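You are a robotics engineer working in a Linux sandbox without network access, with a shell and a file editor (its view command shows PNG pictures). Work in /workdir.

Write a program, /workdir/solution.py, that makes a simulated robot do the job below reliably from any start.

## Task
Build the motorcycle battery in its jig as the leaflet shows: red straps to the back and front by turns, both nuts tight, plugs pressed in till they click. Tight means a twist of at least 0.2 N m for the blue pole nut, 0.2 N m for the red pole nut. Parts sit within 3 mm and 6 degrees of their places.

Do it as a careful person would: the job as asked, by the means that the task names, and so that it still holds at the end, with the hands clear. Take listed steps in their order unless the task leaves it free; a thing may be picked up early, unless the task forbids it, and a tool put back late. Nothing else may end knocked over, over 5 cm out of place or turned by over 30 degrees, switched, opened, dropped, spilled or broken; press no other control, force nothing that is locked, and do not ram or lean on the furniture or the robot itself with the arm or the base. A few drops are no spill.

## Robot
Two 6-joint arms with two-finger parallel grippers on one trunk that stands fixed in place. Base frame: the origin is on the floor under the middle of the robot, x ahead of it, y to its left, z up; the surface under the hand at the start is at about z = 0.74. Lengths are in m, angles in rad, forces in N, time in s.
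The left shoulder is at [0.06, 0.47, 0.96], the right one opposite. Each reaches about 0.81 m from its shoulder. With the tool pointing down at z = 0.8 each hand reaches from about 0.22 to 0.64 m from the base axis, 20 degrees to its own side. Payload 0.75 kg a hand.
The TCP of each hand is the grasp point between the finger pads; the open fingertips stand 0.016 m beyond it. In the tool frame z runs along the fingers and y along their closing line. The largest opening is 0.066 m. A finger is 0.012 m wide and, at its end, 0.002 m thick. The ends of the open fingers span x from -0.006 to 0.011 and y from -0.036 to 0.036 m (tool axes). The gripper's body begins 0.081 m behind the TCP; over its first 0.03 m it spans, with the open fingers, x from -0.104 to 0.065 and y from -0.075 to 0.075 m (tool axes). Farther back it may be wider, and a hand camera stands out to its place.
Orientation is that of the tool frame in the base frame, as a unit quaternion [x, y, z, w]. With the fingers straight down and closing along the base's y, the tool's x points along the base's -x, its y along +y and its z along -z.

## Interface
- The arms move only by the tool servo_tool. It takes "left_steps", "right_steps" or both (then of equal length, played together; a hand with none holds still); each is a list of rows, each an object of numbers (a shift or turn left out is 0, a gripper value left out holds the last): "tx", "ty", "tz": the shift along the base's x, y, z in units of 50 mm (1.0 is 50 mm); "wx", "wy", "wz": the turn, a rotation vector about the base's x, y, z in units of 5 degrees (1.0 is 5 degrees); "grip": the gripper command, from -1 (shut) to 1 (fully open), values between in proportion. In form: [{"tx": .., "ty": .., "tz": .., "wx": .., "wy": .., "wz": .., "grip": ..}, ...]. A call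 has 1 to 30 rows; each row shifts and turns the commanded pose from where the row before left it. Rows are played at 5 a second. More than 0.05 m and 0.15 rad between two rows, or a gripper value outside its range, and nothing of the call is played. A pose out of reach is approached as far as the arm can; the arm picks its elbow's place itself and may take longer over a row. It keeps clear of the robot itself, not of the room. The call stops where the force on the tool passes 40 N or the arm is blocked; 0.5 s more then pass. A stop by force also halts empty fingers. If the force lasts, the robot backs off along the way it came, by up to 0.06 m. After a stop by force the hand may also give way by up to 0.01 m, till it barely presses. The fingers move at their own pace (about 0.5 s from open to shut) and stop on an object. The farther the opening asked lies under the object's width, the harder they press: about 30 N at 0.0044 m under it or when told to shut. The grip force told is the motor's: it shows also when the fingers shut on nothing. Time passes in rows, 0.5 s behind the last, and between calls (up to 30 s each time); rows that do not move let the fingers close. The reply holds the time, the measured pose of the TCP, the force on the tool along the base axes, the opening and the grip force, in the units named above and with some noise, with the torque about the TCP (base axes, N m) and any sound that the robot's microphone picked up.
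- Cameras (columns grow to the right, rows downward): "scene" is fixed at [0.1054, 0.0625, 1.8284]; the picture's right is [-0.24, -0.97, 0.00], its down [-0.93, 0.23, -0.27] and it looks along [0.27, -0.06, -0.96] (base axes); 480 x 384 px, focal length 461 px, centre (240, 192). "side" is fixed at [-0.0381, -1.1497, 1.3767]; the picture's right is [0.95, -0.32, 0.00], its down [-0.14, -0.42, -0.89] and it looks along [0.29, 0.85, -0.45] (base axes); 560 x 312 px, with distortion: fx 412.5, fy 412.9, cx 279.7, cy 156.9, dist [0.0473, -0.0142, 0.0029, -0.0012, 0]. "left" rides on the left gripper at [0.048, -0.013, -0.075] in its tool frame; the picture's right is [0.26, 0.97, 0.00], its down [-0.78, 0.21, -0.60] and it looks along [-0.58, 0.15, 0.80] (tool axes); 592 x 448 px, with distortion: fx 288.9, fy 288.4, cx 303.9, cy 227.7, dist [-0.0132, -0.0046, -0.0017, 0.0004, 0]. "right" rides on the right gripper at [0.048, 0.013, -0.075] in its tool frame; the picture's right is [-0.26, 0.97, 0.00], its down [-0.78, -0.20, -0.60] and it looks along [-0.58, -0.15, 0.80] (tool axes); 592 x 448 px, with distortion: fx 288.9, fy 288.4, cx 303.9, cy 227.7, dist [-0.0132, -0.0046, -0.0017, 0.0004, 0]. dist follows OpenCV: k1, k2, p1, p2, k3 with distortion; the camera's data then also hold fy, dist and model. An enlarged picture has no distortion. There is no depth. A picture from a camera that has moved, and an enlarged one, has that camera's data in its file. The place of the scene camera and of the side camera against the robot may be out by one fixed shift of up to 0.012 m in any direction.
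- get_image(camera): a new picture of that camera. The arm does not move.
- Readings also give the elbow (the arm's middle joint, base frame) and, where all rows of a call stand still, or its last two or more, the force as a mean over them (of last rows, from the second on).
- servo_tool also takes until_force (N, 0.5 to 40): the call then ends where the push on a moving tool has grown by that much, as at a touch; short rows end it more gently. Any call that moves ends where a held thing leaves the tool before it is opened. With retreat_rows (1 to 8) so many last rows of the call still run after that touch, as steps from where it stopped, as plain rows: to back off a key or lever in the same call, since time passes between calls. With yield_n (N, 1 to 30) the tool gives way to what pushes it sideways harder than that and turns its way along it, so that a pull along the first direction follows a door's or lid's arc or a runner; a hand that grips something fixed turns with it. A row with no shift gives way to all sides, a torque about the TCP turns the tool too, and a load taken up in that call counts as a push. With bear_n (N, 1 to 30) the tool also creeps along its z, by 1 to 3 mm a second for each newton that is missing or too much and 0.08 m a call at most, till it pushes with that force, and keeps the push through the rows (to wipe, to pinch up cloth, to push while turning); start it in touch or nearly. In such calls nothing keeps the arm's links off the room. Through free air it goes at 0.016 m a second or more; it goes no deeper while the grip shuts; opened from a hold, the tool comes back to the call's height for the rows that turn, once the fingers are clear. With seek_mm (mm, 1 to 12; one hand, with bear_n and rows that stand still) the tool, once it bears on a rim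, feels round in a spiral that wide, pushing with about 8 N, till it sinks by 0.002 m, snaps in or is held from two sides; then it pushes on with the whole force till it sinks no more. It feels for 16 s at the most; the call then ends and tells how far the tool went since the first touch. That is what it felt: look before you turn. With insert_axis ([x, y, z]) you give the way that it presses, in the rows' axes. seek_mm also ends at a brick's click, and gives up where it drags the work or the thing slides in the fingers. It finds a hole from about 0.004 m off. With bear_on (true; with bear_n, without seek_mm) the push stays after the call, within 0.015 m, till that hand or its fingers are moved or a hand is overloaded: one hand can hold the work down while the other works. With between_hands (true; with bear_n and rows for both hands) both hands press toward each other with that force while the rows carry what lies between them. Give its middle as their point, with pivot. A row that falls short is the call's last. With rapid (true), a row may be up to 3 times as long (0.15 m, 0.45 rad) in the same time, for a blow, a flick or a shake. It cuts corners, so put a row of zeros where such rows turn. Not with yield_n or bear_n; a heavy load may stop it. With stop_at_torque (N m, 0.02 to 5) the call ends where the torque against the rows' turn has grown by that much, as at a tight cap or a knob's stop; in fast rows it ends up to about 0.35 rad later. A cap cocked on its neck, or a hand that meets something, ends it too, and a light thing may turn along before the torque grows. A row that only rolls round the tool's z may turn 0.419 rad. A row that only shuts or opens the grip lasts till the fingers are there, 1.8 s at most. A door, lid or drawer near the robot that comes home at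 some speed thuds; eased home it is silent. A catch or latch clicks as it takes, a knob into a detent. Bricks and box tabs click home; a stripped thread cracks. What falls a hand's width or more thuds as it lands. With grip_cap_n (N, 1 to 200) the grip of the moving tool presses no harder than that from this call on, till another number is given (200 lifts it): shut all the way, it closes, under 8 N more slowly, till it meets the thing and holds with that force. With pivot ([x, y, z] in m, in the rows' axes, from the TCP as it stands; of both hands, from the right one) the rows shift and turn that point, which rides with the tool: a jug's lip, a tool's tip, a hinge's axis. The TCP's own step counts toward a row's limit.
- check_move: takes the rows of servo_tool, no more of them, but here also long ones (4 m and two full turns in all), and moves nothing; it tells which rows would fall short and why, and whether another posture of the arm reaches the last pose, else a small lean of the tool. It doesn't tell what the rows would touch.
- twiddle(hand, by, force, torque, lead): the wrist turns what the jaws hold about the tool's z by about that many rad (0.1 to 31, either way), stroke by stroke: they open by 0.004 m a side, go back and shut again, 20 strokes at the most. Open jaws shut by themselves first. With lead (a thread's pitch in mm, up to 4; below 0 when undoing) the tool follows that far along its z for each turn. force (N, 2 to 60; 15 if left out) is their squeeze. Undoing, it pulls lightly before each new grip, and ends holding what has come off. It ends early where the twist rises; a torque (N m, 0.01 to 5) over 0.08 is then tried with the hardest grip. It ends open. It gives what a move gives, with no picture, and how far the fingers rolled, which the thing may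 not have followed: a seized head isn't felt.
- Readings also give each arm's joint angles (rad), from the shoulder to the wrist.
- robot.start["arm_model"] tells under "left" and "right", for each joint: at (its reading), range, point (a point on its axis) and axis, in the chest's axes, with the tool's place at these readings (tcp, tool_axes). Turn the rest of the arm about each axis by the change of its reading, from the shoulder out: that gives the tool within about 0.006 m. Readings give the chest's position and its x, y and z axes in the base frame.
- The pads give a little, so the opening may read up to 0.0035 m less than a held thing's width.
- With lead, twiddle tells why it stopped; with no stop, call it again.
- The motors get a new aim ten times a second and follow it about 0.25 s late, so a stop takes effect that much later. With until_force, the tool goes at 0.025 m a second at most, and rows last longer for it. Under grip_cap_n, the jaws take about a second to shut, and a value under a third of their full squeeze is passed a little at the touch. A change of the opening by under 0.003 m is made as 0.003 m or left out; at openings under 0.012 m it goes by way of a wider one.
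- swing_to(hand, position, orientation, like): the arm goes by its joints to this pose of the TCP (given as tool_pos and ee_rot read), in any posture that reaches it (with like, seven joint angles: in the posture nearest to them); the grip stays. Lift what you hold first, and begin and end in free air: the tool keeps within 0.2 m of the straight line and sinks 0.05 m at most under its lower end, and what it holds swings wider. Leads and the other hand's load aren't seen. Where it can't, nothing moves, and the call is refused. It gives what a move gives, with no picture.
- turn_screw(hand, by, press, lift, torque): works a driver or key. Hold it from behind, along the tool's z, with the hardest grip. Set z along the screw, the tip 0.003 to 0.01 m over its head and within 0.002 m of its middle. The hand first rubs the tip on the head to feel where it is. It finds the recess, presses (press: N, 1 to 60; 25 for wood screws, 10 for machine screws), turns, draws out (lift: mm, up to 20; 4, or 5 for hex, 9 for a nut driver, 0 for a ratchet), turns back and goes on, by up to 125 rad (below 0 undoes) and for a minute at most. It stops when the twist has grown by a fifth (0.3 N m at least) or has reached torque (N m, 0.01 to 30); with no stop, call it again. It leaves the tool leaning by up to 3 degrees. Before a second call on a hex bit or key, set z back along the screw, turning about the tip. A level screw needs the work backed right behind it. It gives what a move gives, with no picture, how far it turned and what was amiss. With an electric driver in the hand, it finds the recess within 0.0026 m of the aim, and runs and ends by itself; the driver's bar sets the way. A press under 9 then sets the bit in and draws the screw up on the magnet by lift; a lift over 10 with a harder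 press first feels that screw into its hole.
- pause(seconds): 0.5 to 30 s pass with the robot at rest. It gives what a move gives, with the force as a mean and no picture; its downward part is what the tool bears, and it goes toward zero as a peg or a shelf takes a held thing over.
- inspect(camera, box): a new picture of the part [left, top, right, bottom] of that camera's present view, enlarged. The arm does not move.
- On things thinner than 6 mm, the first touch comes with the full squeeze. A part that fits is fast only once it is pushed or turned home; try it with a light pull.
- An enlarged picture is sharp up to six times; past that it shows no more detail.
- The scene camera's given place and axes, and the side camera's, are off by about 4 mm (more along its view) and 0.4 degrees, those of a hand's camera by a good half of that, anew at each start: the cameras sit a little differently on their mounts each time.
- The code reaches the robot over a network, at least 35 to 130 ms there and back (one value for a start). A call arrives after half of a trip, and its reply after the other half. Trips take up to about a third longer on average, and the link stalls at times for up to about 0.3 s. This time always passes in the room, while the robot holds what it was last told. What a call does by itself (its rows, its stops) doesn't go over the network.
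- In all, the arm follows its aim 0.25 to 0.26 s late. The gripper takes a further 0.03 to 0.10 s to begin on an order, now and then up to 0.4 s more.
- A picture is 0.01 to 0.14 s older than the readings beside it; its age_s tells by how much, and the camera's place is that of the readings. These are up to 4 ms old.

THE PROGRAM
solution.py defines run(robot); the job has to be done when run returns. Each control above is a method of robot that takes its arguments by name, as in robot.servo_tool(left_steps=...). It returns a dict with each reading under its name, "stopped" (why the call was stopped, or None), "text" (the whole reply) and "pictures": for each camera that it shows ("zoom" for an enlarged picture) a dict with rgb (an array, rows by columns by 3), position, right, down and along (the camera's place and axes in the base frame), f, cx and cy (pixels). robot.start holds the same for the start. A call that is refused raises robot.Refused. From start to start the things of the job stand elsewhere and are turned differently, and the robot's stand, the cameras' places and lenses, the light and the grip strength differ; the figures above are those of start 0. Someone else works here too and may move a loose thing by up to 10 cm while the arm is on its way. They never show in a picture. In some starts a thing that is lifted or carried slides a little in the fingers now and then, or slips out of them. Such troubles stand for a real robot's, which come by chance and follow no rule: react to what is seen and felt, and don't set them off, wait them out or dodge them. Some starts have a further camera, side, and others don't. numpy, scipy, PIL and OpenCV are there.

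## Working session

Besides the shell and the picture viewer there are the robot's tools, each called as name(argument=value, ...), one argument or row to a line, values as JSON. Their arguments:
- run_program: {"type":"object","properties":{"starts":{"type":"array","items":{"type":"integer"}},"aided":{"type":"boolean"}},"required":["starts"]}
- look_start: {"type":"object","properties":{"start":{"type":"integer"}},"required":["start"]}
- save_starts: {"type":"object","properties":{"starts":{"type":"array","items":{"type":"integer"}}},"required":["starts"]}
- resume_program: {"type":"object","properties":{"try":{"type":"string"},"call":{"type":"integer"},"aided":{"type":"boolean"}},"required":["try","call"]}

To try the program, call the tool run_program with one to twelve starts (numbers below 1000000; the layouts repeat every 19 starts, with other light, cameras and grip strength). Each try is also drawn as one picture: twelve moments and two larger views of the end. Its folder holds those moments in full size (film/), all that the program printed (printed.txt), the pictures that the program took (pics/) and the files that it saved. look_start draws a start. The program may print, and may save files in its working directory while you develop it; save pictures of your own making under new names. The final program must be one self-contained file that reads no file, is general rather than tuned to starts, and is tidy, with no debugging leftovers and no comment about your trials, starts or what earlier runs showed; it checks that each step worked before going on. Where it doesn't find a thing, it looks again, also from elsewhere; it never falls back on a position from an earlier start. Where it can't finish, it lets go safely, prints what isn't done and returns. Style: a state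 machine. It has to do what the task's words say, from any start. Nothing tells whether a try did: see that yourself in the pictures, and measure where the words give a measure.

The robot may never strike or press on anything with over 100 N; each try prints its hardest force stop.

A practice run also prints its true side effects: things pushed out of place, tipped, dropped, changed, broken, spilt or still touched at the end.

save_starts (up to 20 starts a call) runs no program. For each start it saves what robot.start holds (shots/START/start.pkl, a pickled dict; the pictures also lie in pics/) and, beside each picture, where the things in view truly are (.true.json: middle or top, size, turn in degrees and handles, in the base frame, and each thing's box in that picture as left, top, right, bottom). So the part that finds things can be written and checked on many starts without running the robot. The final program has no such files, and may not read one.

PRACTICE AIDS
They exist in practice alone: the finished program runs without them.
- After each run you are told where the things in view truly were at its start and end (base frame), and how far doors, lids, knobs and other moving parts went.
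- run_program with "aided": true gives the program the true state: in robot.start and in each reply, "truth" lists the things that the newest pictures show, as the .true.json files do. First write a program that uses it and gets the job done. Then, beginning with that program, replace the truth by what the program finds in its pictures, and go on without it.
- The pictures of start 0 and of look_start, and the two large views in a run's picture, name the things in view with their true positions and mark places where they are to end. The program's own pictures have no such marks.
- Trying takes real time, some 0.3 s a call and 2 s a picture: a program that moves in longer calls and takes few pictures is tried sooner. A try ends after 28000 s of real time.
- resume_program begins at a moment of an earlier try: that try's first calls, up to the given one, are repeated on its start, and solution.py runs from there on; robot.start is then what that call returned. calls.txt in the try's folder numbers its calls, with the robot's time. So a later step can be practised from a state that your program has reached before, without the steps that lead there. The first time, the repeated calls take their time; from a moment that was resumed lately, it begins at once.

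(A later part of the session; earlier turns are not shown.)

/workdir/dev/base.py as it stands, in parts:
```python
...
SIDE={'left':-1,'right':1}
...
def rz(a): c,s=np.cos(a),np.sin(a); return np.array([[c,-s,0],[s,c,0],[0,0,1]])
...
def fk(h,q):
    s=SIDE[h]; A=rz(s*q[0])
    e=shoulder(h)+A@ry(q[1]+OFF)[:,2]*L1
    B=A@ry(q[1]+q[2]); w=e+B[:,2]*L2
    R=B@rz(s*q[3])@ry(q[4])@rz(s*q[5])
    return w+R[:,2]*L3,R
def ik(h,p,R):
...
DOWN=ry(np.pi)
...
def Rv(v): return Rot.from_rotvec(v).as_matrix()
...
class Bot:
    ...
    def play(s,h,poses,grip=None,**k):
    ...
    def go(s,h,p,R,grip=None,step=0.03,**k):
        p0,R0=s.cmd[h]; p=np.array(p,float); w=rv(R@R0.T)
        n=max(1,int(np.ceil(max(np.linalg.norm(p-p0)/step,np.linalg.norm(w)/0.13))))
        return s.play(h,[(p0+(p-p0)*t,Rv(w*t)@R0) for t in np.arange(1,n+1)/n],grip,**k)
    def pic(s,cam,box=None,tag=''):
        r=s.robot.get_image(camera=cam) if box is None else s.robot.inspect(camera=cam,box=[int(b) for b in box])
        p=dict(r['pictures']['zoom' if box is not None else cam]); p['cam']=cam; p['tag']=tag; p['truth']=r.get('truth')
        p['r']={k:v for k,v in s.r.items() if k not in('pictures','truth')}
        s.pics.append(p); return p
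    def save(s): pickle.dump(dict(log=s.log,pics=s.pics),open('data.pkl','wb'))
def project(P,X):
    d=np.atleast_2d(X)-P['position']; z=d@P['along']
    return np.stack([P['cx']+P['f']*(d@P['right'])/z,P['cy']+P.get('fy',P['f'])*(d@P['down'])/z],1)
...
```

View /tmp/a.png

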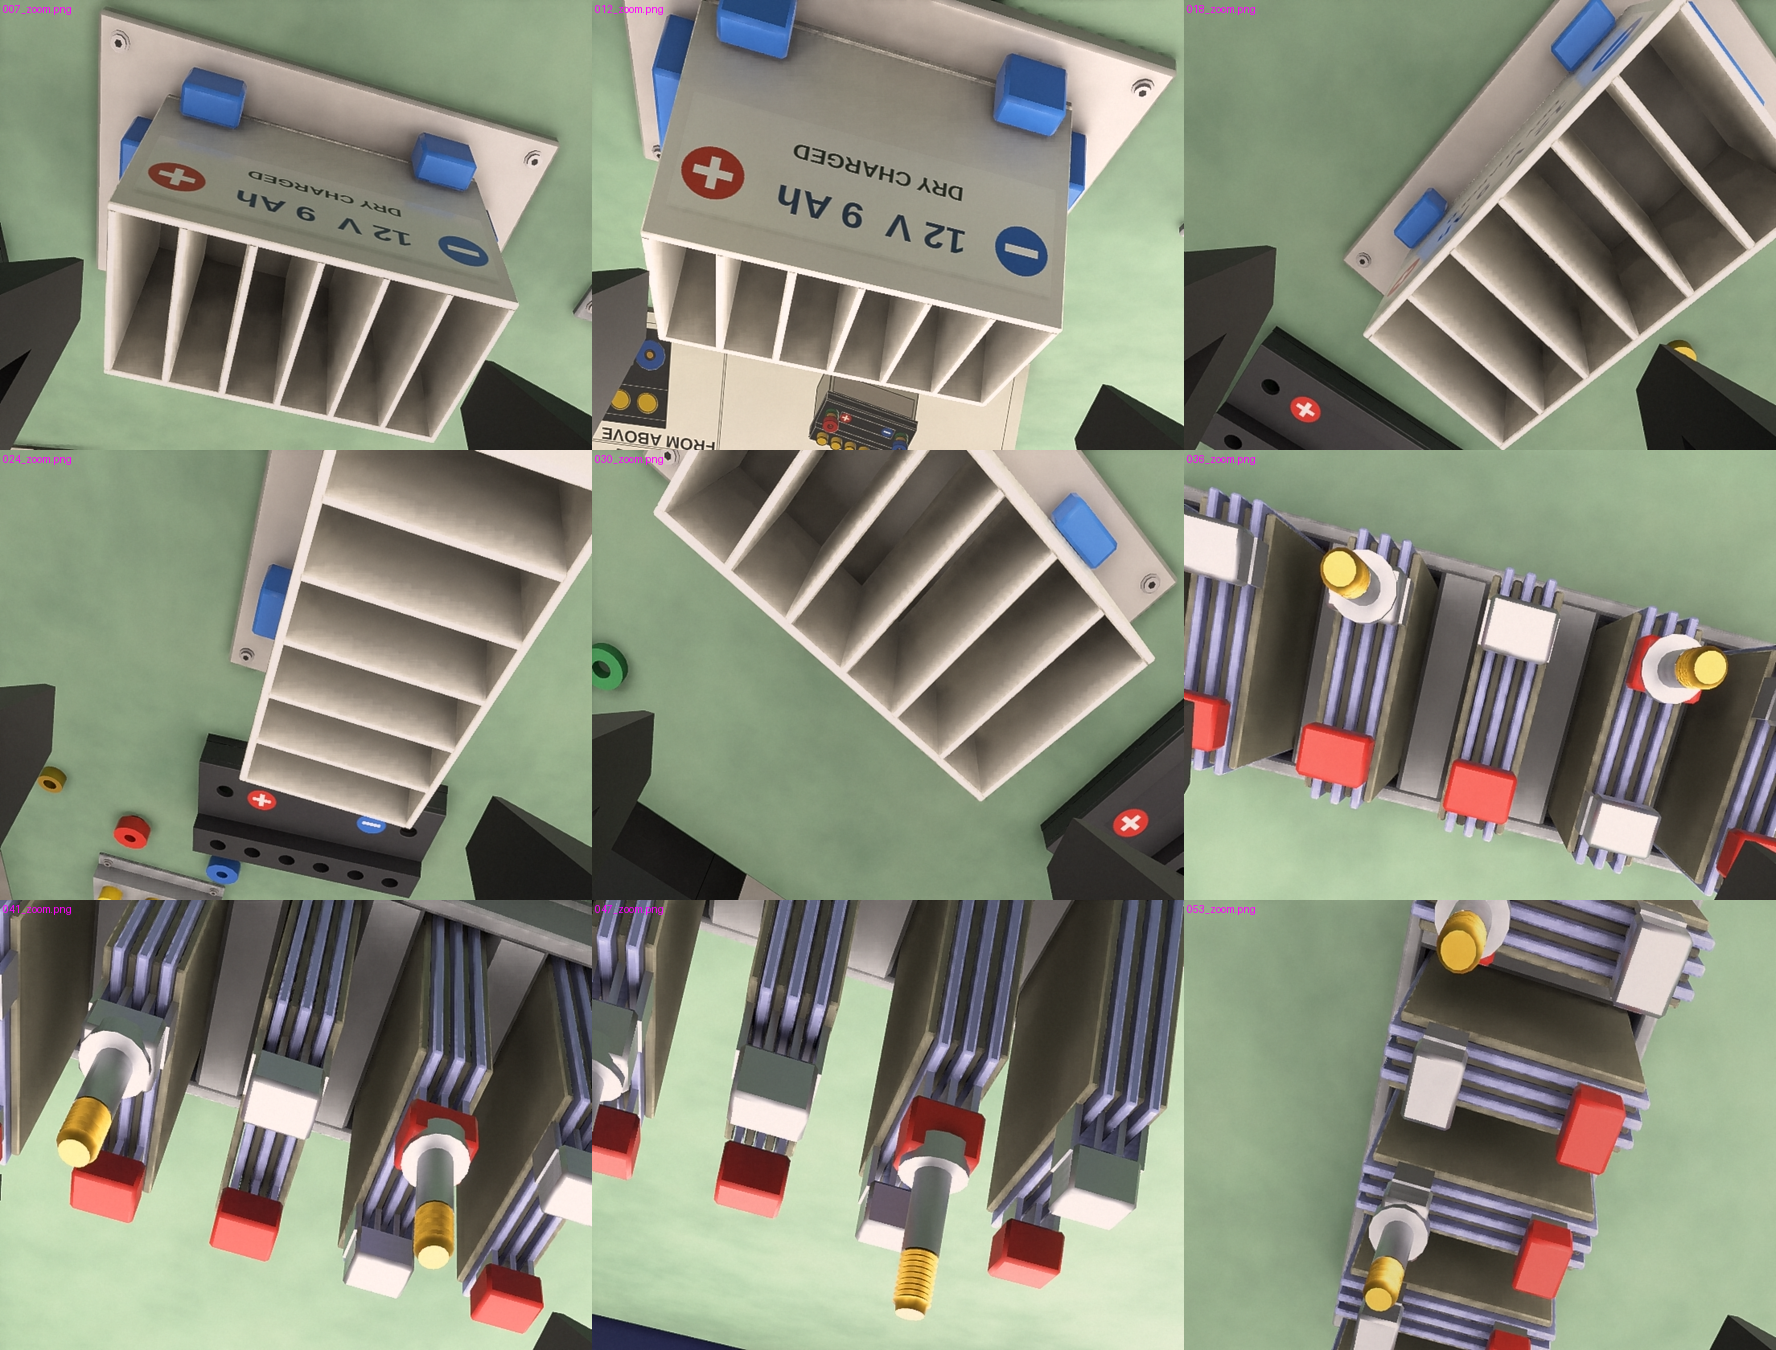

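View /tmp/b.png

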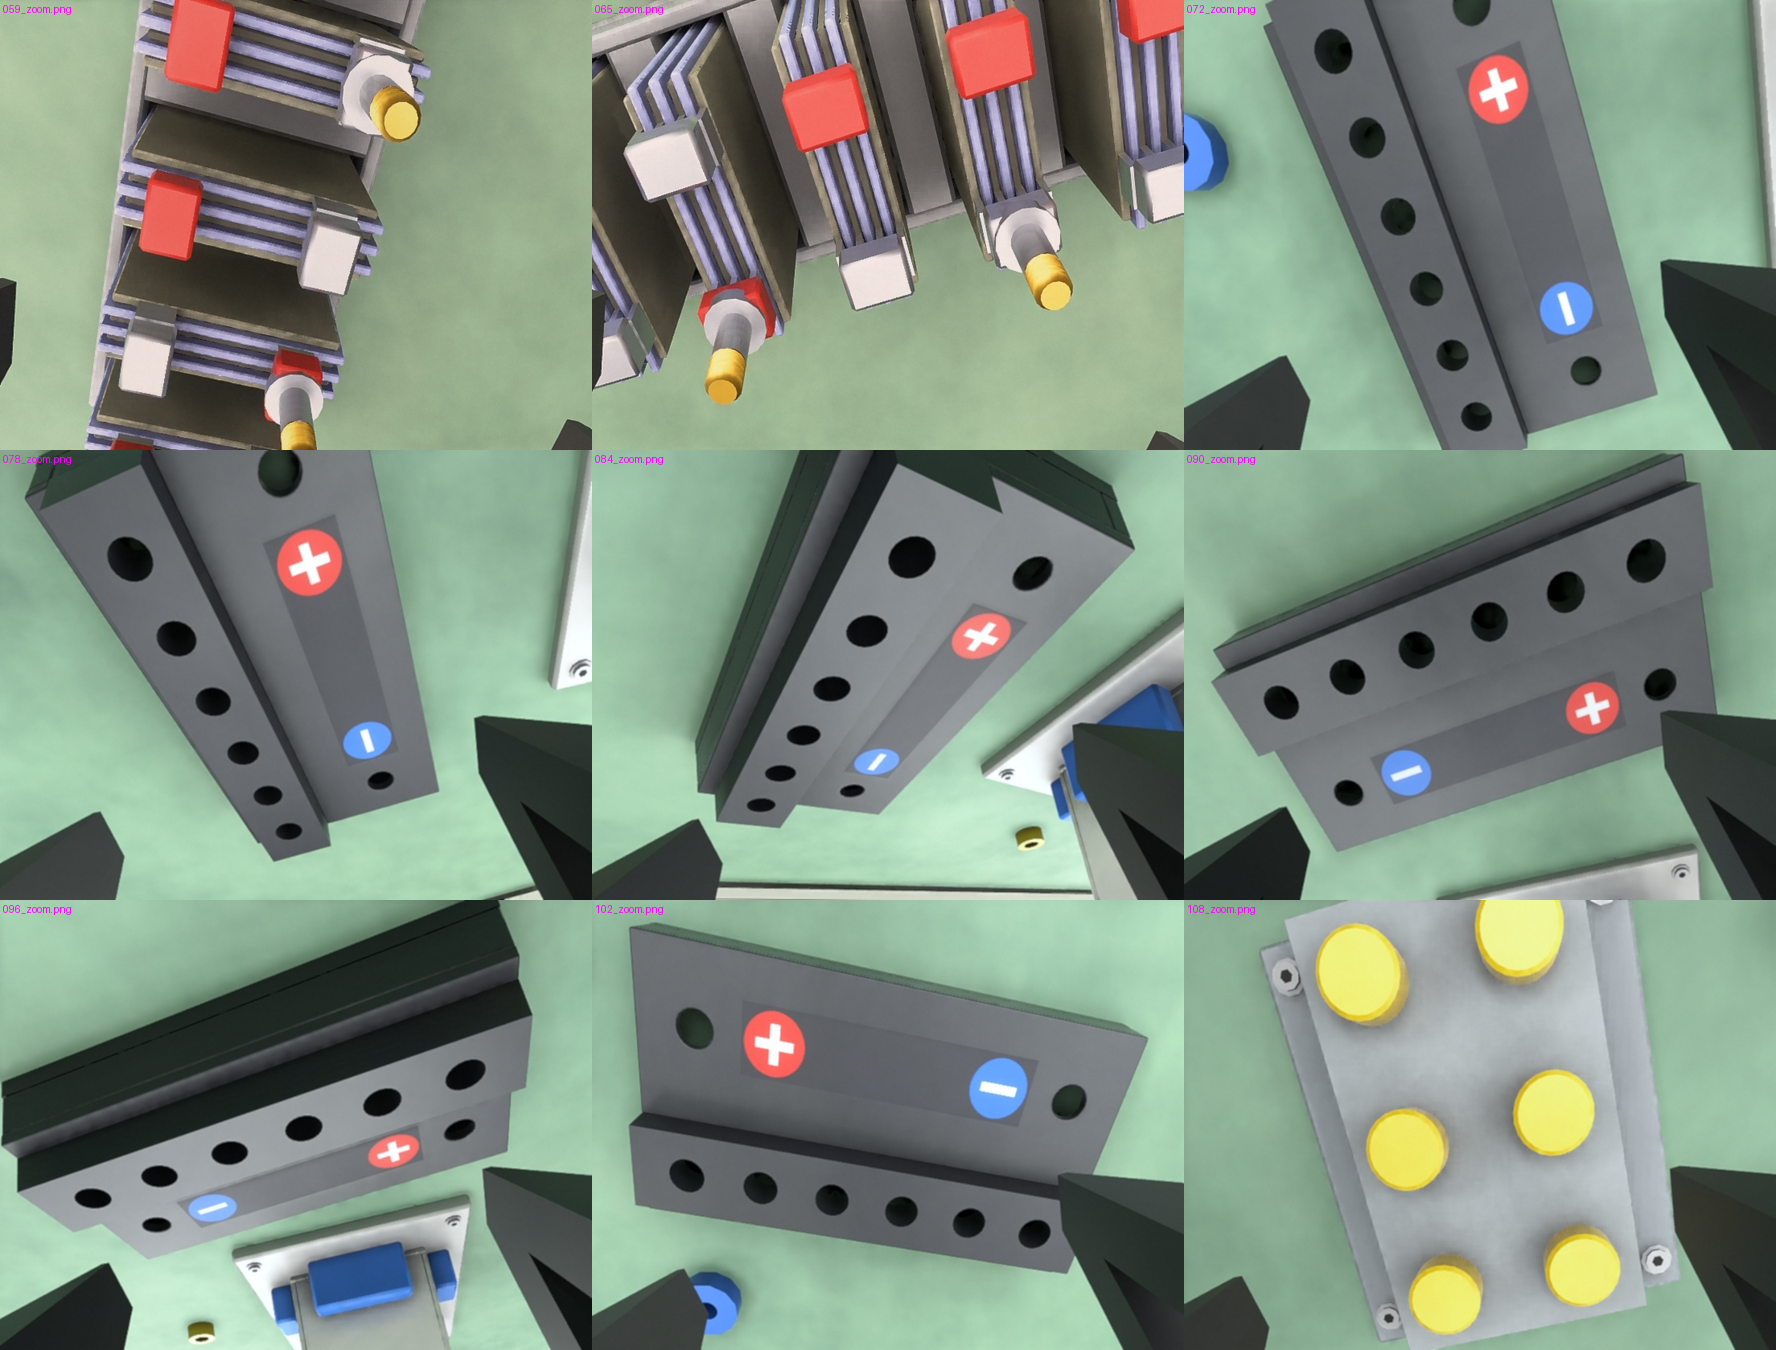

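View /tmp/c.png

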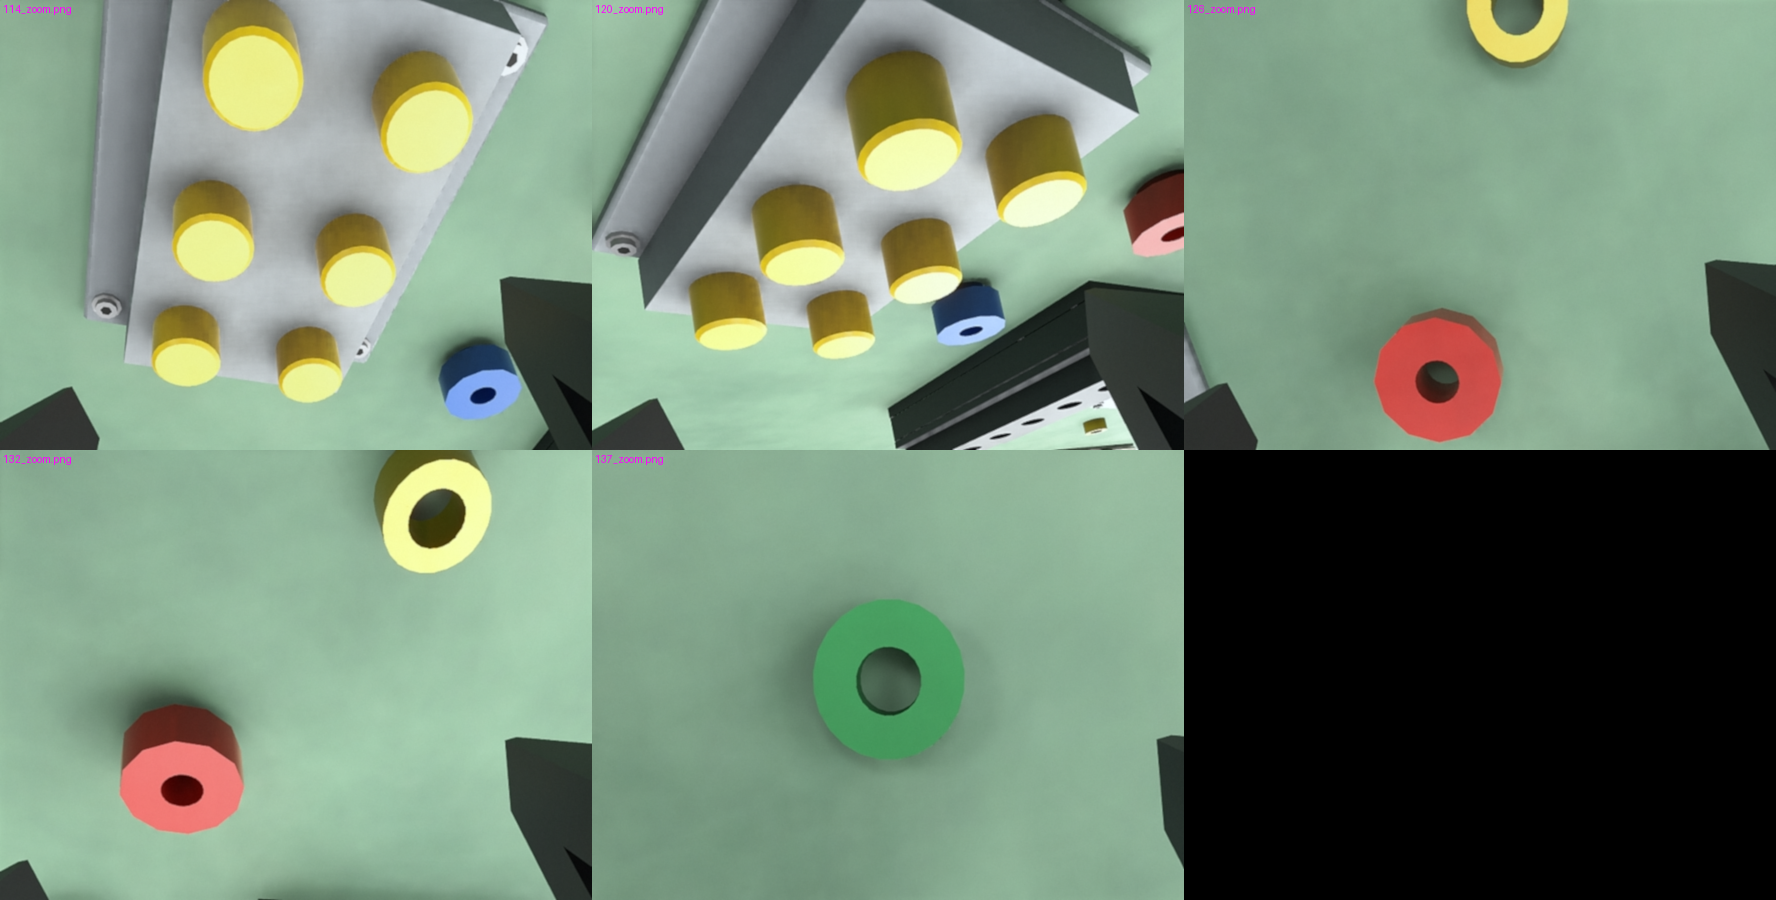

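```bash
cd /workdir/dev; cat > ba1.py <<'E'
from base import *
from scipy.optimize import least_squares
D=pickle.load(open('../runs/005_start0/data.pkl','rb'))
Z=[p for i,p in enumerate(D['pics']) if i%2==1]
print([ (p['tag'],p['rgb'].shape,p['f']) for p in Z][:6])
def posed(P,x):
    Q=dict(P); R=Rv(x[3:]); tcp=np.array(P['r'][P['cam']+'_tool_pos'])
    Q['position']=tcp+x[:3]+R@(P['position']-tcp)
    for k in('right','down','along'): Q[k]=R@P[k]
    return Q
def solve(obs,model,p0,fixed,names):
    ids=sorted(obs); free=[k for k in p0 if k not in fixed]
    def res(x):
        p=dict(p0); p.update(zip(free,x)); M=model(p); out=[]
        for j,i in enumerate(ids):
            e=x[len(free)+6*j:len(free)+6*j+6]; Q=posed(Z[i],e)
            for n,u in obs[i].items(): out+=list(project(Q,np.array(M[n]))[0]-np.array(u))
            out+=list(e[:3]/0.006)+list(e[3:]/0.08)
        return np.array(out)
    s=least_squares(res,np.r_[[p0[k] for k in free],np.zeros(6*len(ids))],x_scale=0.001)
    print({k:round(v,4) for k,v in zip(free,s.x)},'rms',np.sqrt(np.mean(s.fun**2)),np.abs(s.fun).max())
    for j,i in enumerate(ids):
        e=s.x[len(free)+6*j:len(free)+6*j+6]; h=Z[i]['cam']
        Rt=Rot.from_quat(Z[i]['r'][h+'_ee_rot']).as_matrix()
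        print(i,'dp',np.round(e[:3]*1000,1),'dw',np.round(np.degrees(e[3:]),1),'tool dp',np.round(Rt.T@e[:3]*1000,1),'dw',np.round(np.degrees(Rt.T@e[3:]),1),np.delete(Z[i]['r'][h+'_joint angles'],2))
def case(p):
    M={}
    for n,sx,sy in(('FR',-1,-1),('FL',-1,1),('BR',1,-1),('BL',1,1)):
        M[n]=[p['X']+sx*p['W']/2,p['Y']+sy*p['L']/2,p['H']]
        M['b'+n]=[p['X']+sx*p['W']/2,p['Y']+sy*p['L']/2,p['pz']]
        M['p'+n]=[p['X']+sx*p['pW']/2,p['Y']+sy*p['pL']/2,p['pz']]
    return M
obs={0:dict(FR=(108,208),FL=(518,304),BR=(105,372),BL=(432,442),pFR=(101,12),pFL=(557,143),bFR=(168,97)),
1:dict(FR=(49,236),FL=(469,331),BR=(66,337),BL=(390,405),pFL=(583,72),bFL=(478,105)),
2:dict(FR=(180,333),BR=(319,447),pFR=(160,260)),3:dict(FR=(240,328),BR=(410,378),pFR=(231,211)),
4:dict(FL=(62,63),FR=(389,350),BR=(563,209),pBR=(583,130))}
solve(obs,case,dict(X=.39,Y=.02,W=.075,L=.142,H=.85,pz=.744,pW=.13,pL=.21),['pz'],0)
def cover(p):
    M={}; R=rz(p['yaw']); c=np.array([0.424,-0.155,0])
    def P(n,x,y,z): M[n]=c+R@np.array([x,y,z])
    for n,s in(('p',1),('m',-1)):
        P(n+'F',s*.074,-p['W']/2,p['z1']); P(n+'B',s*.074,p['W']/2,p['z1'])
        P(n+'Fb',s*.074,-p['W']/2,.74); P(n+'Bb',s*.074,p['W']/2,.74)
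        P(n+'rF',s*p['rl'],p['r0'],.776);P(n+'rB',s*p['rl'],p['r1'],.776)
        P(n+'rFb',s*p['rl'],p['r0'],p['z1'])
        P(n+'post',s*2.5*p['pitch'],p['py'],p['z1']); P(n+'dot',s*p['dx'],p['dy'],p['z1'])
    for i in range(6): P('h%d'%i,(2.5-i)*p['pitch'],p['hy'],.776)
    return M
o=lambda d,ox,oy:{k:(v[0]-ox,v[1]-oy) for k,v in d.items()}
obs={11:o(dict(h0=(1333,51),h1=(1367,137),h2=(1398,216),h3=(1426,288),h4=(1452,355),h5=(1476,416),pdot=(1498,89),mdot=(1566,308),mpost=(1585,371),mF=(1657,394)),1184,0),
12:o(dict(h0=(130,559),h1=(176,638),h2=(213,701),h3=(243,752),h4=(268,795),h5=(288,831),pdot=(309,562),mdot=(367,740),mpost=(380,780),mF=(439,791),mrF=(331,846),mrB=(275,861),ppost=(280,472)),0,450),
13:o(dict(h0=(912,557),h1=(867,631),h2=(832,688),h3=(803,735),h4=(780,773),h5=(761,805),pdot=(981,635),mdot=(876,762),mpost=(852,791),ppost=(1032,573),pF=(1135,548),mF=(879,814),mrF=(780,828),mrB=(716,821),prF=(1003,514),prB=(898,464),prFb=(993,478),mB=(697,792),pFb=(1112,486)),592,450),
14:o(dict(h0=(1646,560),h1=(1565,592),h2=(1489,621),h3=(1416,649),h4=(1347,677),h5=(1281,702),pdot=(1592,707),mdot=(1406,773),mpost=(1348,792),ppost=(1660,684),mF=(1337,851),mrF=(1259,756),mrB=(1211,682),prF=(1713,586),prB=(1700,486),mB=(1213,651)),1184,450),
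15:o(dict(h0=(465,1074),h1=(382,1102),h2=(304,1128),h3=(229,1152),h4=(159,1176),h5=(93,1198),pdot=(393,1150),mdot=(212,1207),mpost=(157,1224),ppost=(459,1129),mF=(148,1258),pF=(507,1151),mrF=(73,1231),mrB=(18,1192),prF=(526,1087),prB=(532,1015),mB=(2,1145),pB=(519,955),mBb=(2,1082)),0,900),
16:o(dict(h0=(686,1175),h1=(760,1187),h2=(831,1199),h3=(901,1211),h4=(968,1222),h5=(1034,1233),pdot=(774,1044),mdot=(998,1088),mpost=(1069,1101),ppost=(694,1028),pF=(629,927),mF=(1148,1038),prF=(629,1124),prB=(636,1205),mrB=(1068,1273)),592,900)}
solve(obs,cover,dict(yaw=np.radians(-174),W=.081,z1=.762,rl=.074,r0=.005,r1=.032,pitch=.0235,py=-.02,dx=.037,dy=-.02,hy=.02),['yaw'],0)
E
python3 ba1.py
```

```text
[('case', (450, 592, 3), 613.5), ('case', (450, 592, 3), 692.4), ('case', (450, 592, 3), 585.7), ('case', (450, 592, 3), 668.1), ('case', (450, 592, 3), 639.5), ('rack', (450, 592, 3), 842.0)]
{'X': np.float64(0.4094), 'Y': np.float64(0.0291), 'W': np.float64(0.074), 'L': np.float64(0.143), 'H': np.float64(0.8441), 'pW': np.float64(0.1238), 'pL': np.float64(0.1997)} rms 0.7747087328235951 2.033850845274202
0 dp [-5.4 -0.3 -2.3] dw [ 0.5  4.1 -0.9] tool dp [ 5.8 -0.3  0.8] dw [-0.2  4.1  1. ] [ 1.117  0.539  1.112 -0.236  1.368  1.147]
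1 dp [ -1.8   4.7 -11.3] dw [3.1 2.7 2.4] tool dp [8.6 4.8 7.4] dw [-3.9  2.7  0.1] [ 1.424  0.426  1.506 -0.752  1.192  1.702]
2 dp [ 2.3 -1.   4.5] dw [-1.4  5.2 -2.8] tool dp [-2.   1.4 -4.5] dw [5.2 1.4 2.9] [ 0.935  0.73   0.773  0.019  1.655 -0.108]
3 dp [ 6.  -2.6  3.4] dw [-2.8  4.  -1.9] tool dp [-3.6  5.9 -2.6] dw [ 4.4 -2.8  0.6] [ 0.745  0.337  1.45   0.291  1.169 -0.913]
4 dp [-1.1 -0.9  1.8] dw [-2.2  2.9 -3.1] tool dp [-1.4  0.2 -1.7] dw [-0.4 -3.5  3.2] [ 0.892  0.974  0.239  0.01   1.97  -1.719]
{'W': np.float64(0.0807), 'z1': np.float64(0.7639), 'rl': np.float64(0.074), 'r0': np.float64(0.0079), 'r1': np.float64(0.0337), 'pitch': np.float64(0.023), 'py': np.float64(-0.019), 'dx': np.float64(0.0345), 'dy': np.float64(-0.019), 'hy': np.float64(0.021)} rms 0.49600753002513437 3.053689584708195
11 dp [0.3 2.4 1.4] dw [-0.6 -0.1  0.9] tool dp [ 0.1  2.4 -1.4] dw [ 0.8 -0.1 -0.7] [0.627 0.744 1.059 0.161 1.545 0.611]
12 dp [-0.4  3.3  2. ] dw [-0.5 -0.4  1.1] tool dp [-0.3  3.3 -2. ] dw [ 0.1 -0.4 -1.2] [ 0.909  0.321  1.841 -0.38   0.787  1.15 ]
13 dp [-4.1  3.3 -0.2] dw [-0.5 -0.2  2. ] tool dp [ 0.5  5.2 -0.1] dw [-0.7  0.2 -1.9] [ 0.661  0.134  2.311  0.789  0.127 -0.902]
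14 dp [-1.9 -1.6  1.2] dw [-0.5 -0.1  1.1] tool dp [ 1.6  1.9 -1.2] dw [ 0.1  0.6 -1.1] [ 0.689  0.499  1.459  0.021  1.197 -0.89 ]
15 dp [-3.9 -0.5 -0.9] dw [-0.5  0.   1.6] tool dp [0.9 3.9 0.6] dw [-0.9  0.5 -1.3] [ 0.326  0.361  1.946  0.838  0.834 -1.838]
16 dp [3.1 1.1 1.4] dw [-0.4 -0.1  0.9] tool dp [-0.6  3.3 -1.4] dw [ 0.1 -0.4 -0.9] [ 0.735  0.532  1.407 -0.01   1.199  1.778]
```

```bash
cd /workdir/dev; cat > e2.py <<'E'
def run(robot):
    b=Bot(robot); rng=np.random.default_rng(1)
    m=[t for t in robot.start['truth'] if t['name']=='minus end group'][0]['centre']
    C=np.array([m[0]+0.02,m[1]-0.272,0.83])
    def ok(h,p,R):
        q=ik(h,p,R)
        return q is not None and abs(q[5])<2.9 and 0.45<q[4]<2.1 and q[2]>0.55 and q[2]<2.7 and abs(q[3])<1.5
    def jgo(h,p,R):
        q0=ik(h,*b.cmd[h]); q1=ik(h,p,R)
        n=int(np.ceil(max(np.abs(q1-q0).max()/0.07,np.linalg.norm(p-b.cmd[h][0])/0.025,1)))
        b.play(h,[fk(h,q0+(q1-q0)*t) for t in np.arange(1,n+1)/n])
    def views(h,T,n,tag,zmin):
        L=[]
        for _ in range(6000):
            la=rng.uniform(0,0.75); az=rng.uniform(-np.pi,np.pi); yaw=rng.uniform(-np.pi,np.pi)
            R=Rv(la*np.array([np.cos(az),np.sin(az),0]))@rz(yaw)@DOWN
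            cam=np.array([0.048,0.013*SIDE[h],-0.075]); d=np.array([-0.33,-0.08*SIDE[h],0.94])
            p=T-R@(cam+d*rng.uniform(0.2,0.3))
            low=min((p+R@np.array([x,y,-0.081]))[2] for x in(-0.104,0.065) for y in(-.075,.075))
            if ok(h,p,R) and p[2]>zmin and low>0.95 and p[0]<C[0]+0.04 and p[0]>0.2: L.append((p,R))
            if len(L)==n: break
        L.sort(key=lambda a:ik(h,*a)[5])
        for k,(p,R) in enumerate(L):
            jgo(h,p,R); b.pic(h,tag=tag)
            if k%5==2:
                q=ik(h,p,R)
                for s in(1,-1):
                    jgo(h,*fk(h,q+s*np.array([.06,-.04,.04,.1,.1,.1]))); jgo(h,p,R); b.pic(h,tag=tag+'%+d'%s)
    for h in SIDE: jgo(h,np.array([0.3,-0.4*SIDE[h],1.02]),DOWN)
    for cam in('scene',):
        P=b.pic(cam)
        for T in (C,C+[-0.02,0.29,0],C+[-0.08,-0.36,-0.07]):
            u=project(P,T)[0]; u=np.clip(u,[55,44],[425,340]); b.pic(cam,[u[0]-55,u[1]-44,u[0]+55,u[1]+44],tag='sz')
    views('left',C,20,'case',0.93)
    views('left',C+[-0.02,0.29,0],8,'rack',0.95)
    jgo('left',np.array([0.3,0.4,1.02]),DOWN)
    views('right',C,20,'case',0.93)
    views('right',C+[-0.08,-0.36,-0.07],8,'tray',0.84)
    if 'side' in robot.start['pictures']:
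        S=robot.start['pictures']['side']; h='right' if S['position'][1]<0 else 'left'
        p=np.array([0.45,-0.35*SIDE[h],0.97]); d=p+[0,0,0.08]-S['position']; d/=np.linalg.norm(d)
        z=np.array([0,0,-1.])+d*d[2]; z/=np.linalg.norm(z)
        for R,g in((np.c_[np.cross(d*SIDE[h],z),d*SIDE[h],z],1),(np.c_[-d,np.cross(z,-d),z],1),(np.c_[-d,np.cross(z,-d),z],-0.3)):
            if not ok(h,p,R): print('no',ik(h,p,R)); continue
            jgo(h,p,R); b.go(h,p,R,grip=g)
            for zz,w in((-0.03,48),(-0.12,95)):
                u=project(S,p+z*zz)[0]; u=np.clip(u,[w,w*.557],[560-w,312-w*.557]); b.pic('side',[u[0]-w,u[1]-w*.557,u[0]+w,u[1]+w*.557],tag='hand'+h)
    b.save()
E
cat base.py e2.py > ../solution.py
```

```text
(no output)
```

run_program(
  starts=[0,11,15,6],
  aided=true,
)

```text
start 0: the program crashed; ended at 255 s after 189 calls; force stops 0; side effects: none; picture: runs/006_start0/film.png
truly, at the start (base frame, m): minus end group middle [0.39, 0.302, 0.816], turned -90.0 degrees; small plate group middle [0.39, 0.41, 0.8], turned -90.0 degrees; small plate group middle [0.39, 0.23, 0.8], turned -90.0 degrees; small plate group middle [0.39, 0.338, 0.8], turned -90.0 degrees; small plate group middle [0.39, 0.266, 0.8], turned -90.0 degrees; plus end group middle [0.39, 0.374, 0.816], turned 90.0 degrees; small battery cover middle [0.424, -0.155, 0.758], turned -174.0 degrees; post seal middle [0.257, 0.112, 0.744], turned -129.0 degrees; terminal bush middle [0.246, -0.205, 0.744], turned 84.0 degrees; post seal middle [0.337, -0.44, 0.744], turned 69.0 degrees; terminal bush middle [0.519, 0.029, 0.744], turned -179.0 degrees; blue pole nut middle [0.377, -0.248, 0.747], turned 30.0 degrees; red pole nut middle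 [0.306, -0.234, 0.747], turned -73.0 degrees; filler plug middle [0.294, -0.313, 0.759], turned -90.0 degrees; filler plug middle [0.33, -0.313, 0.759], turned -90.0 degrees; filler plug middle [0.366, -0.313, 0.759], turned -90.0 degrees
truly, at the end (base frame, m): minus end group middle [0.39, 0.302, 0.816], turned -90.0 degrees; small plate group middle [0.39, 0.41, 0.8], turned -90.0 degrees; small plate group middle [0.39, 0.23, 0.8], turned -90.0 degrees; small plate group middle [0.39, 0.338, 0.8], turned -90.0 degrees; small plate group middle [0.39, 0.266, 0.8], turned -90.0 degrees; plus end group middle [0.39, 0.374, 0.816], turned 90.0 degrees; small battery cover middle [0.424, -0.155, 0.758], turned -174.0 degrees; post seal middle [0.257, 0.112, 0.744], turned -129.0 degrees; terminal bush middle [0.246, -0.205, 0.744], turned 84.0 degrees; post seal middle [0.337, -0.44, 0.744], turned 69.0 degrees; terminal bush middle [0.519, 0.029, 0.744], turned -179.0 degrees; blue pole nut middle [0.377, -0.248, 0.747], turned 30.0 degrees; red pole nut middle [0.306, -0.234, 0.747], turned -73.0 degrees; filler plug middle [0.294, -0.313, 0.759], turned -90.0 degrees; filler plug middle [0.33, -0.313, 0.759], turned -90.0 degrees; filler plug middle [0.366, -0.313, 0.759], turned -90.0 degrees
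Traceback (most recent call last):
  File "solution.py", line 104, in run
    views('right',C+[-0.08,-0.36,-0.07],8,'tray',0.84)
    ~~~~~^^^^^^^^^^^^^^^^^^^^^^^^^^^^^^^^^^^^^^^^^^^^^
  File "solution.py", line 90, in views
    jgo(h,p,R); b.pic(h,tag=tag)
    ~~~^^^^^^^
  File "solution.py", line 77, in jgo
    b.play(h,[fk(h,q0+(q1-q0)*t) for t in np.arange(1,n+1)/n])
    ~~~~~~^^^^^^^^^^^^^^^^^^^^^^^^^^^^^^^^^^^^^^^^^^^^^^^^^^^^
  File "solution.py", line 44, in play
    s.r=s.robot.servo_tool(**{h+'_steps':rows[i:i+30]},**k)
        ~~~~~~~~~~~~~~~~~~^^^^^^^^^^^^^^^^^^^^^^^^^^^^^^^^^
Refused: row 1 steps farther than a row can; nothing moved

start 11: the program ran to its end; ended at 280 s after 209 calls; force stops 0; side effects: none; picture: runs/006_start11/film.png
truly, at the start (base frame, m): minus end group middle [0.44, 0.302, 0.816], turned -90.0 degrees; small plate group middle [0.44, 0.41, 0.8], turned -90.0 degrees; small plate group middle [0.44, 0.23, 0.8], turned -90.0 degrees; small plate group middle [0.44, 0.338, 0.8], turned -90.0 degrees; small plate group middle [0.44, 0.266, 0.8], turned -90.0 degrees; plus end group middle [0.44, 0.374, 0.816], turned 90.0 degrees; small battery cover middle [0.535, -0.168, 0.758], turned 126.0 degrees; post seal middle [0.31, 0.068, 0.744], turned 66.0 degrees; terminal bush middle [0.65, -0.306, 0.744], turned 167.0 degrees; post seal middle [0.325, 0.209, 0.744], turned 101.0 degrees; terminal bush middle [0.552, 0.003, 0.744], turned 147.0 degrees; blue pole nut middle [0.383, -0.186, 0.747], turned -55.0 degrees; red pole nut middle [0.353, -0.109, 0.747], turned -103.0 degrees; filler plug middle [0.344, -0.313, 0.759], turned -90.0 degrees; filler plug middle [0.38, -0.313, 0.759], turned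 -90.0 degrees; filler plug middle [0.416, -0.313, 0.759], turned -90.0 degrees
truly, at the end (base frame, m): minus end group middle [0.44, 0.302, 0.816], turned -90.0 degrees; small plate group middle [0.44, 0.41, 0.8], turned -90.0 degrees; small plate group middle [0.44, 0.23, 0.8], turned -90.0 degrees; small plate group middle [0.44, 0.338, 0.8], turned -90.0 degrees; small plate group middle [0.44, 0.266, 0.8], turned -90.0 degrees; plus end group middle [0.44, 0.374, 0.816], turned 90.0 degrees; small battery cover middle [0.535, -0.168, 0.758], turned 126.0 degrees; post seal middle [0.31, 0.068, 0.744], turned 66.0 degrees; terminal bush middle [0.65, -0.306, 0.744], turned 167.0 degrees; post seal middle [0.325, 0.209, 0.744], turned 101.0 degrees; terminal bush middle [0.552, 0.003, 0.744], turned 147.0 degrees; blue pole nut middle [0.383, -0.186, 0.747], turned -55.0 degrees; red pole nut middle [0.353, -0.109, 0.747], turned -103.0 degrees; filler plug middle [0.344, -0.313, 0.759], turned -90.0 degrees; filler plug middle [0.38, -0.313, 0.759], turned -90.0 degrees; filler plug middle [0.416, -0.313, 0.759], turned -90.0 degrees

start 15: the program ran to its end; ended at 287 s after 210 calls; force stops 0; side effects: none; picture: runs/006_start15/film.png
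truly, at the start (base frame, m): minus end group middle [0.39, 0.202, 0.816], turned -90.0 degrees; small plate group middle [0.39, 0.31, 0.8], turned -90.0 degrees; small plate group middle [0.39, 0.13, 0.8], turned -90.0 degrees; small plate group middle [0.39, 0.238, 0.8], turned -90.0 degrees; small plate group middle [0.39, 0.166, 0.8], turned -90.0 degrees; plus end group middle [0.39, 0.274, 0.816], turned 90.0 degrees; small battery cover middle [0.473, -0.251, 0.758], turned 52.0 degrees; post seal middle [0.227, -0.182, 0.744], turned 164.0 degrees; terminal bush middle [0.676, -0.345, 0.744], turned 126.0 degrees; post seal middle [0.611, -0.371, 0.744], turned 140.0 degrees; terminal bush middle [0.286, -0.198, 0.744], turned -169.0 degrees; blue pole nut middle [0.362, -0.22, 0.747], turned -62.0 degrees; red pole nut middle [0.297, -0.289, 0.747], turned -64.0 degrees; filler plug middle [0.294, -0.413, 0.759], turned -90.0 degrees; filler plug middle [0.33, -0.413, 0.759], turned -90.0 degrees; filler plug middle [0.366, -0.413, 0.759], turned -90.0 degrees
truly, at the end (base frame, m): minus end group middle [0.39, 0.202, 0.816], turned -90.0 degrees; small plate group middle [0.39, 0.31, 0.8], turned -90.0 degrees; small plate group middle [0.39, 0.13, 0.8], turned -90.0 degrees; small plate group middle [0.39, 0.238, 0.8], turned -90.0 degrees; small plate group middle [0.39, 0.166, 0.8], turned -90.0 degrees; plus end group middle [0.39, 0.274, 0.816], turned 90.0 degrees; small battery cover middle [0.473, -0.251, 0.758], turned 52.0 degrees; post seal middle [0.227, -0.182, 0.744], turned 164.0 degrees; terminal bush middle [0.676, -0.345, 0.744], turned 126.0 degrees; post seal middle [0.611, -0.371, 0.744], turned 140.0 degrees; terminal bush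 middle [0.286, -0.198, 0.744], turned -169.0 degrees; blue pole nut middle [0.362, -0.22, 0.747], turned -62.0 degrees; red pole nut middle [0.297, -0.289, 0.747], turned -64.0 degrees; filler plug middle [0.294, -0.413, 0.759], turned -90.0 degrees; filler plug middle [0.33, -0.413, 0.759], turned -90.0 degrees; filler plug middle [0.366, -0.413, 0.759], turned -90.0 degrees

start 6: the program ran to its end; ended at 267 s after 210 calls; force stops 0; side effects: none; picture: runs/006_start6/film.png
truly, at the start (base frame, m): minus end group middle [0.39, 0.352, 0.816], turned -90.0 degrees; small plate group middle [0.39, 0.46, 0.8], turned -90.0 degrees; small plate group middle [0.39, 0.28, 0.8], turned -90.0 degrees; small plate group middle [0.39, 0.388, 0.8], turned -90.0 degrees; small plate group middle [0.39, 0.316, 0.8], turned -90.0 degrees; plus end group middle [0.39, 0.424, 0.816], turned 90.0 degrees; small battery cover middle [0.477, -0.177, 0.758], turned 100.0 degrees; post seal middle [0.223, -0.28, 0.744], turned 173.0 degrees; terminal bush middle [0.228, -0.122, 0.744], turned 140.0 degrees; post seal middle [0.397, -0.06, 0.744], turned 34.0 degrees; terminal bush middle [0.443, -0.287, 0.744], turned -51.0 degrees; blue pole nut middle [0.274, -0.066, 0.747], turned -120.0 degrees; red pole nut middle [0.271, -0.141, 0.747], turned -71.0 degrees; filler plug middle [0.294, -0.263, 0.759], turned -90.0 degrees; filler plug middle [0.33, -0.263, 0.759], turned -90.0 degrees; filler plug middle [0.366, -0.263, 0.759], turned -90.0 degrees
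truly, at the end (base frame, m): minus end group middle [0.39, 0.352, 0.816], turned -90.0 degrees; small plate group middle [0.39, 0.46, 0.8], turned -90.0 degrees; small plate group middle [0.39, 0.28, 0.8], turned -90.0 degrees; small plate group middle [0.39, 0.388, 0.8], turned -90.0 degrees; small plate group middle [0.39, 0.316, 0.8], turned -90.0 degrees; plus end group middle [0.39, 0.424, 0.816], turned 90.0 degrees; small battery cover middle [0.477, -0.177, 0.758], turned 100.0 degrees; post seal middle [0.223, -0.28, 0.744], turned 173.0 degrees; terminal bush middle [0.228, -0.122, 0.744], turned 140.0 degrees; post seal middle [0.397, -0.06, 0.744], turned 34.0 degrees; terminal bush middle [0.443, -0.287, 0.744], turned -51.0 degrees; blue pole nut middle [0.274, -0.066, 0.747], turned -120.0 degrees; red pole nut middle [0.271, -0.141, 0.747], turned -71.0 degrees; filler plug middle [0.294, -0.263, 0.759], turned -90.0 degrees; filler plug middle [0.33, -0.263, 0.759], turned -90.0 degrees; filler plug middle [0.366, -0.263, 0.759], turned -90.0 degrees
```

```bash
cd /workdir; ls -d runs/*; cat runs/*/printed.txt | grep -a -E 'STOP|^no|Error'
```

```text
runs/002_start8
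runs/003_start16
runs/004_start0
runs/005_start0
runs/006_start0
runs/006_start11
runs/006_start15
runs/006_start6
```

```bash
cd /workdir/dev; cat > t.py <<'E'
from base import *
import cv2
tiles=[]
for s in (11,15,6):
    D=pickle.load(open(f'../runs/006_start{s}/data.pkl','rb'))
    for P in D['pics']:
        if P['tag'].startswith('hand'):
            h=P['tag'][4:]; p=np.array(P['r'][h+'_tool_pos']); R=Rot.from_quat(P['r'][h+'_ee_rot']).as_matrix()
            im=(255*(P['rgb']/255.)**0.55).astype(np.uint8).copy()
            print(s,h,im.shape,P['f'],np.round(R.T@P['along'],2),P['r'][h+'_opening'],'mm/px',1000*np.linalg.norm(p-P['position'])/P['f'])
            for ax,c in((0,(255,0,0)),(1,(0,255,0)),(2,(0,0,255))):
                for k in range(-10,3) if ax==2 else range(0,6):
                    u=project(P,p+R[:,ax]*0.01*k)[0]; cv2.circle(im,tuple(np.int32(u)),2,c,-1)
            tiles.append(im)
while len(tiles)%3: tiles.append(tiles[0]*0)
H=max(t.shape[0] for t in tiles)
tiles=[np.pad(t,((0,H-t.shape[0]),(0,0),(0,0))) for t in tiles]
cv2.imwrite('/tmp/a.png',np.vstack([np.hstack(tiles[i:i+3]) for i in range(0,len(tiles),3)])[...,::-1])
E
python3 t.py
```

```text
11 right (312, 560, 3) 2326.4 [0.16 0.97 0.15] 0.0659 mm/px 0.27638765247982533
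11 right (312, 560, 3) 1177.9 [0.16 0.97 0.15] 0.0659 mm/px 0.5458767592572082
11 right (312, 560, 3) 2326.4 [-0.97  0.16  0.16] 0.0659 mm/px 0.2758547014620842
11 right (312, 560, 3) 1177.9 [-0.97  0.16  0.16] 0.0659 mm/px 0.5448241595053848
11 right (312, 560, 3) 2326.4 [-0.97  0.16  0.16] 0.0232 mm/px 0.27592548447000464
11 right (312, 560, 3) 1177.9 [-0.97  0.16  0.16] 0.0232 mm/px 0.5449639588004235
15 left (312, 560, 3) 2254.1 [ 0.35 -0.93  0.09] 0.066 mm/px 0.2530911653199399
15 left (312, 560, 3) 1128.8 [ 0.35 -0.93  0.09] 0.066 mm/px 0.5053975865943272
15 left (312, 560, 3) 2254.1 [-0.93 -0.35  0.09] 0.066 mm/px 0.253306661641793
15 left (312, 560, 3) 1128.8 [-0.93 -0.35  0.09] 0.066 mm/px 0.5058279110619822
15 left (312, 560, 3) 2254.1 [-0.93 -0.34  0.09] 0.0229 mm/px 0.25309778680841916
15 left (312, 560, 3) 1128.8 [-0.93 -0.34  0.09] 0.0229 mm/px 0.505410809040448
6 right (312, 560, 3) 2384.9 [0.28 0.95 0.11] 0.0659 mm/px 0.37794883843107435
6 right (312, 560, 3) 1215.8 [0.28 0.95 0.11] 0.0659 mm/px 0.7413803131882458
6 right (312, 560, 3) 2384.9 [-0.95  0.28  0.12] 0.0659 mm/px 0.3781977821417144
6 right (312, 560, 3) 1215.8 [-0.95  0.28  0.12] 0.0659 mm/px 0.7418686384518628
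6 right (312, 560, 3) 2384.9 [-0.95  0.27  0.12] 0.023 mm/px 0.37816154767435906
6 right (312, 560, 3) 1215.8 [-0.95  0.27  0.12] 0.023 mm/px 0.7417975613164821
```

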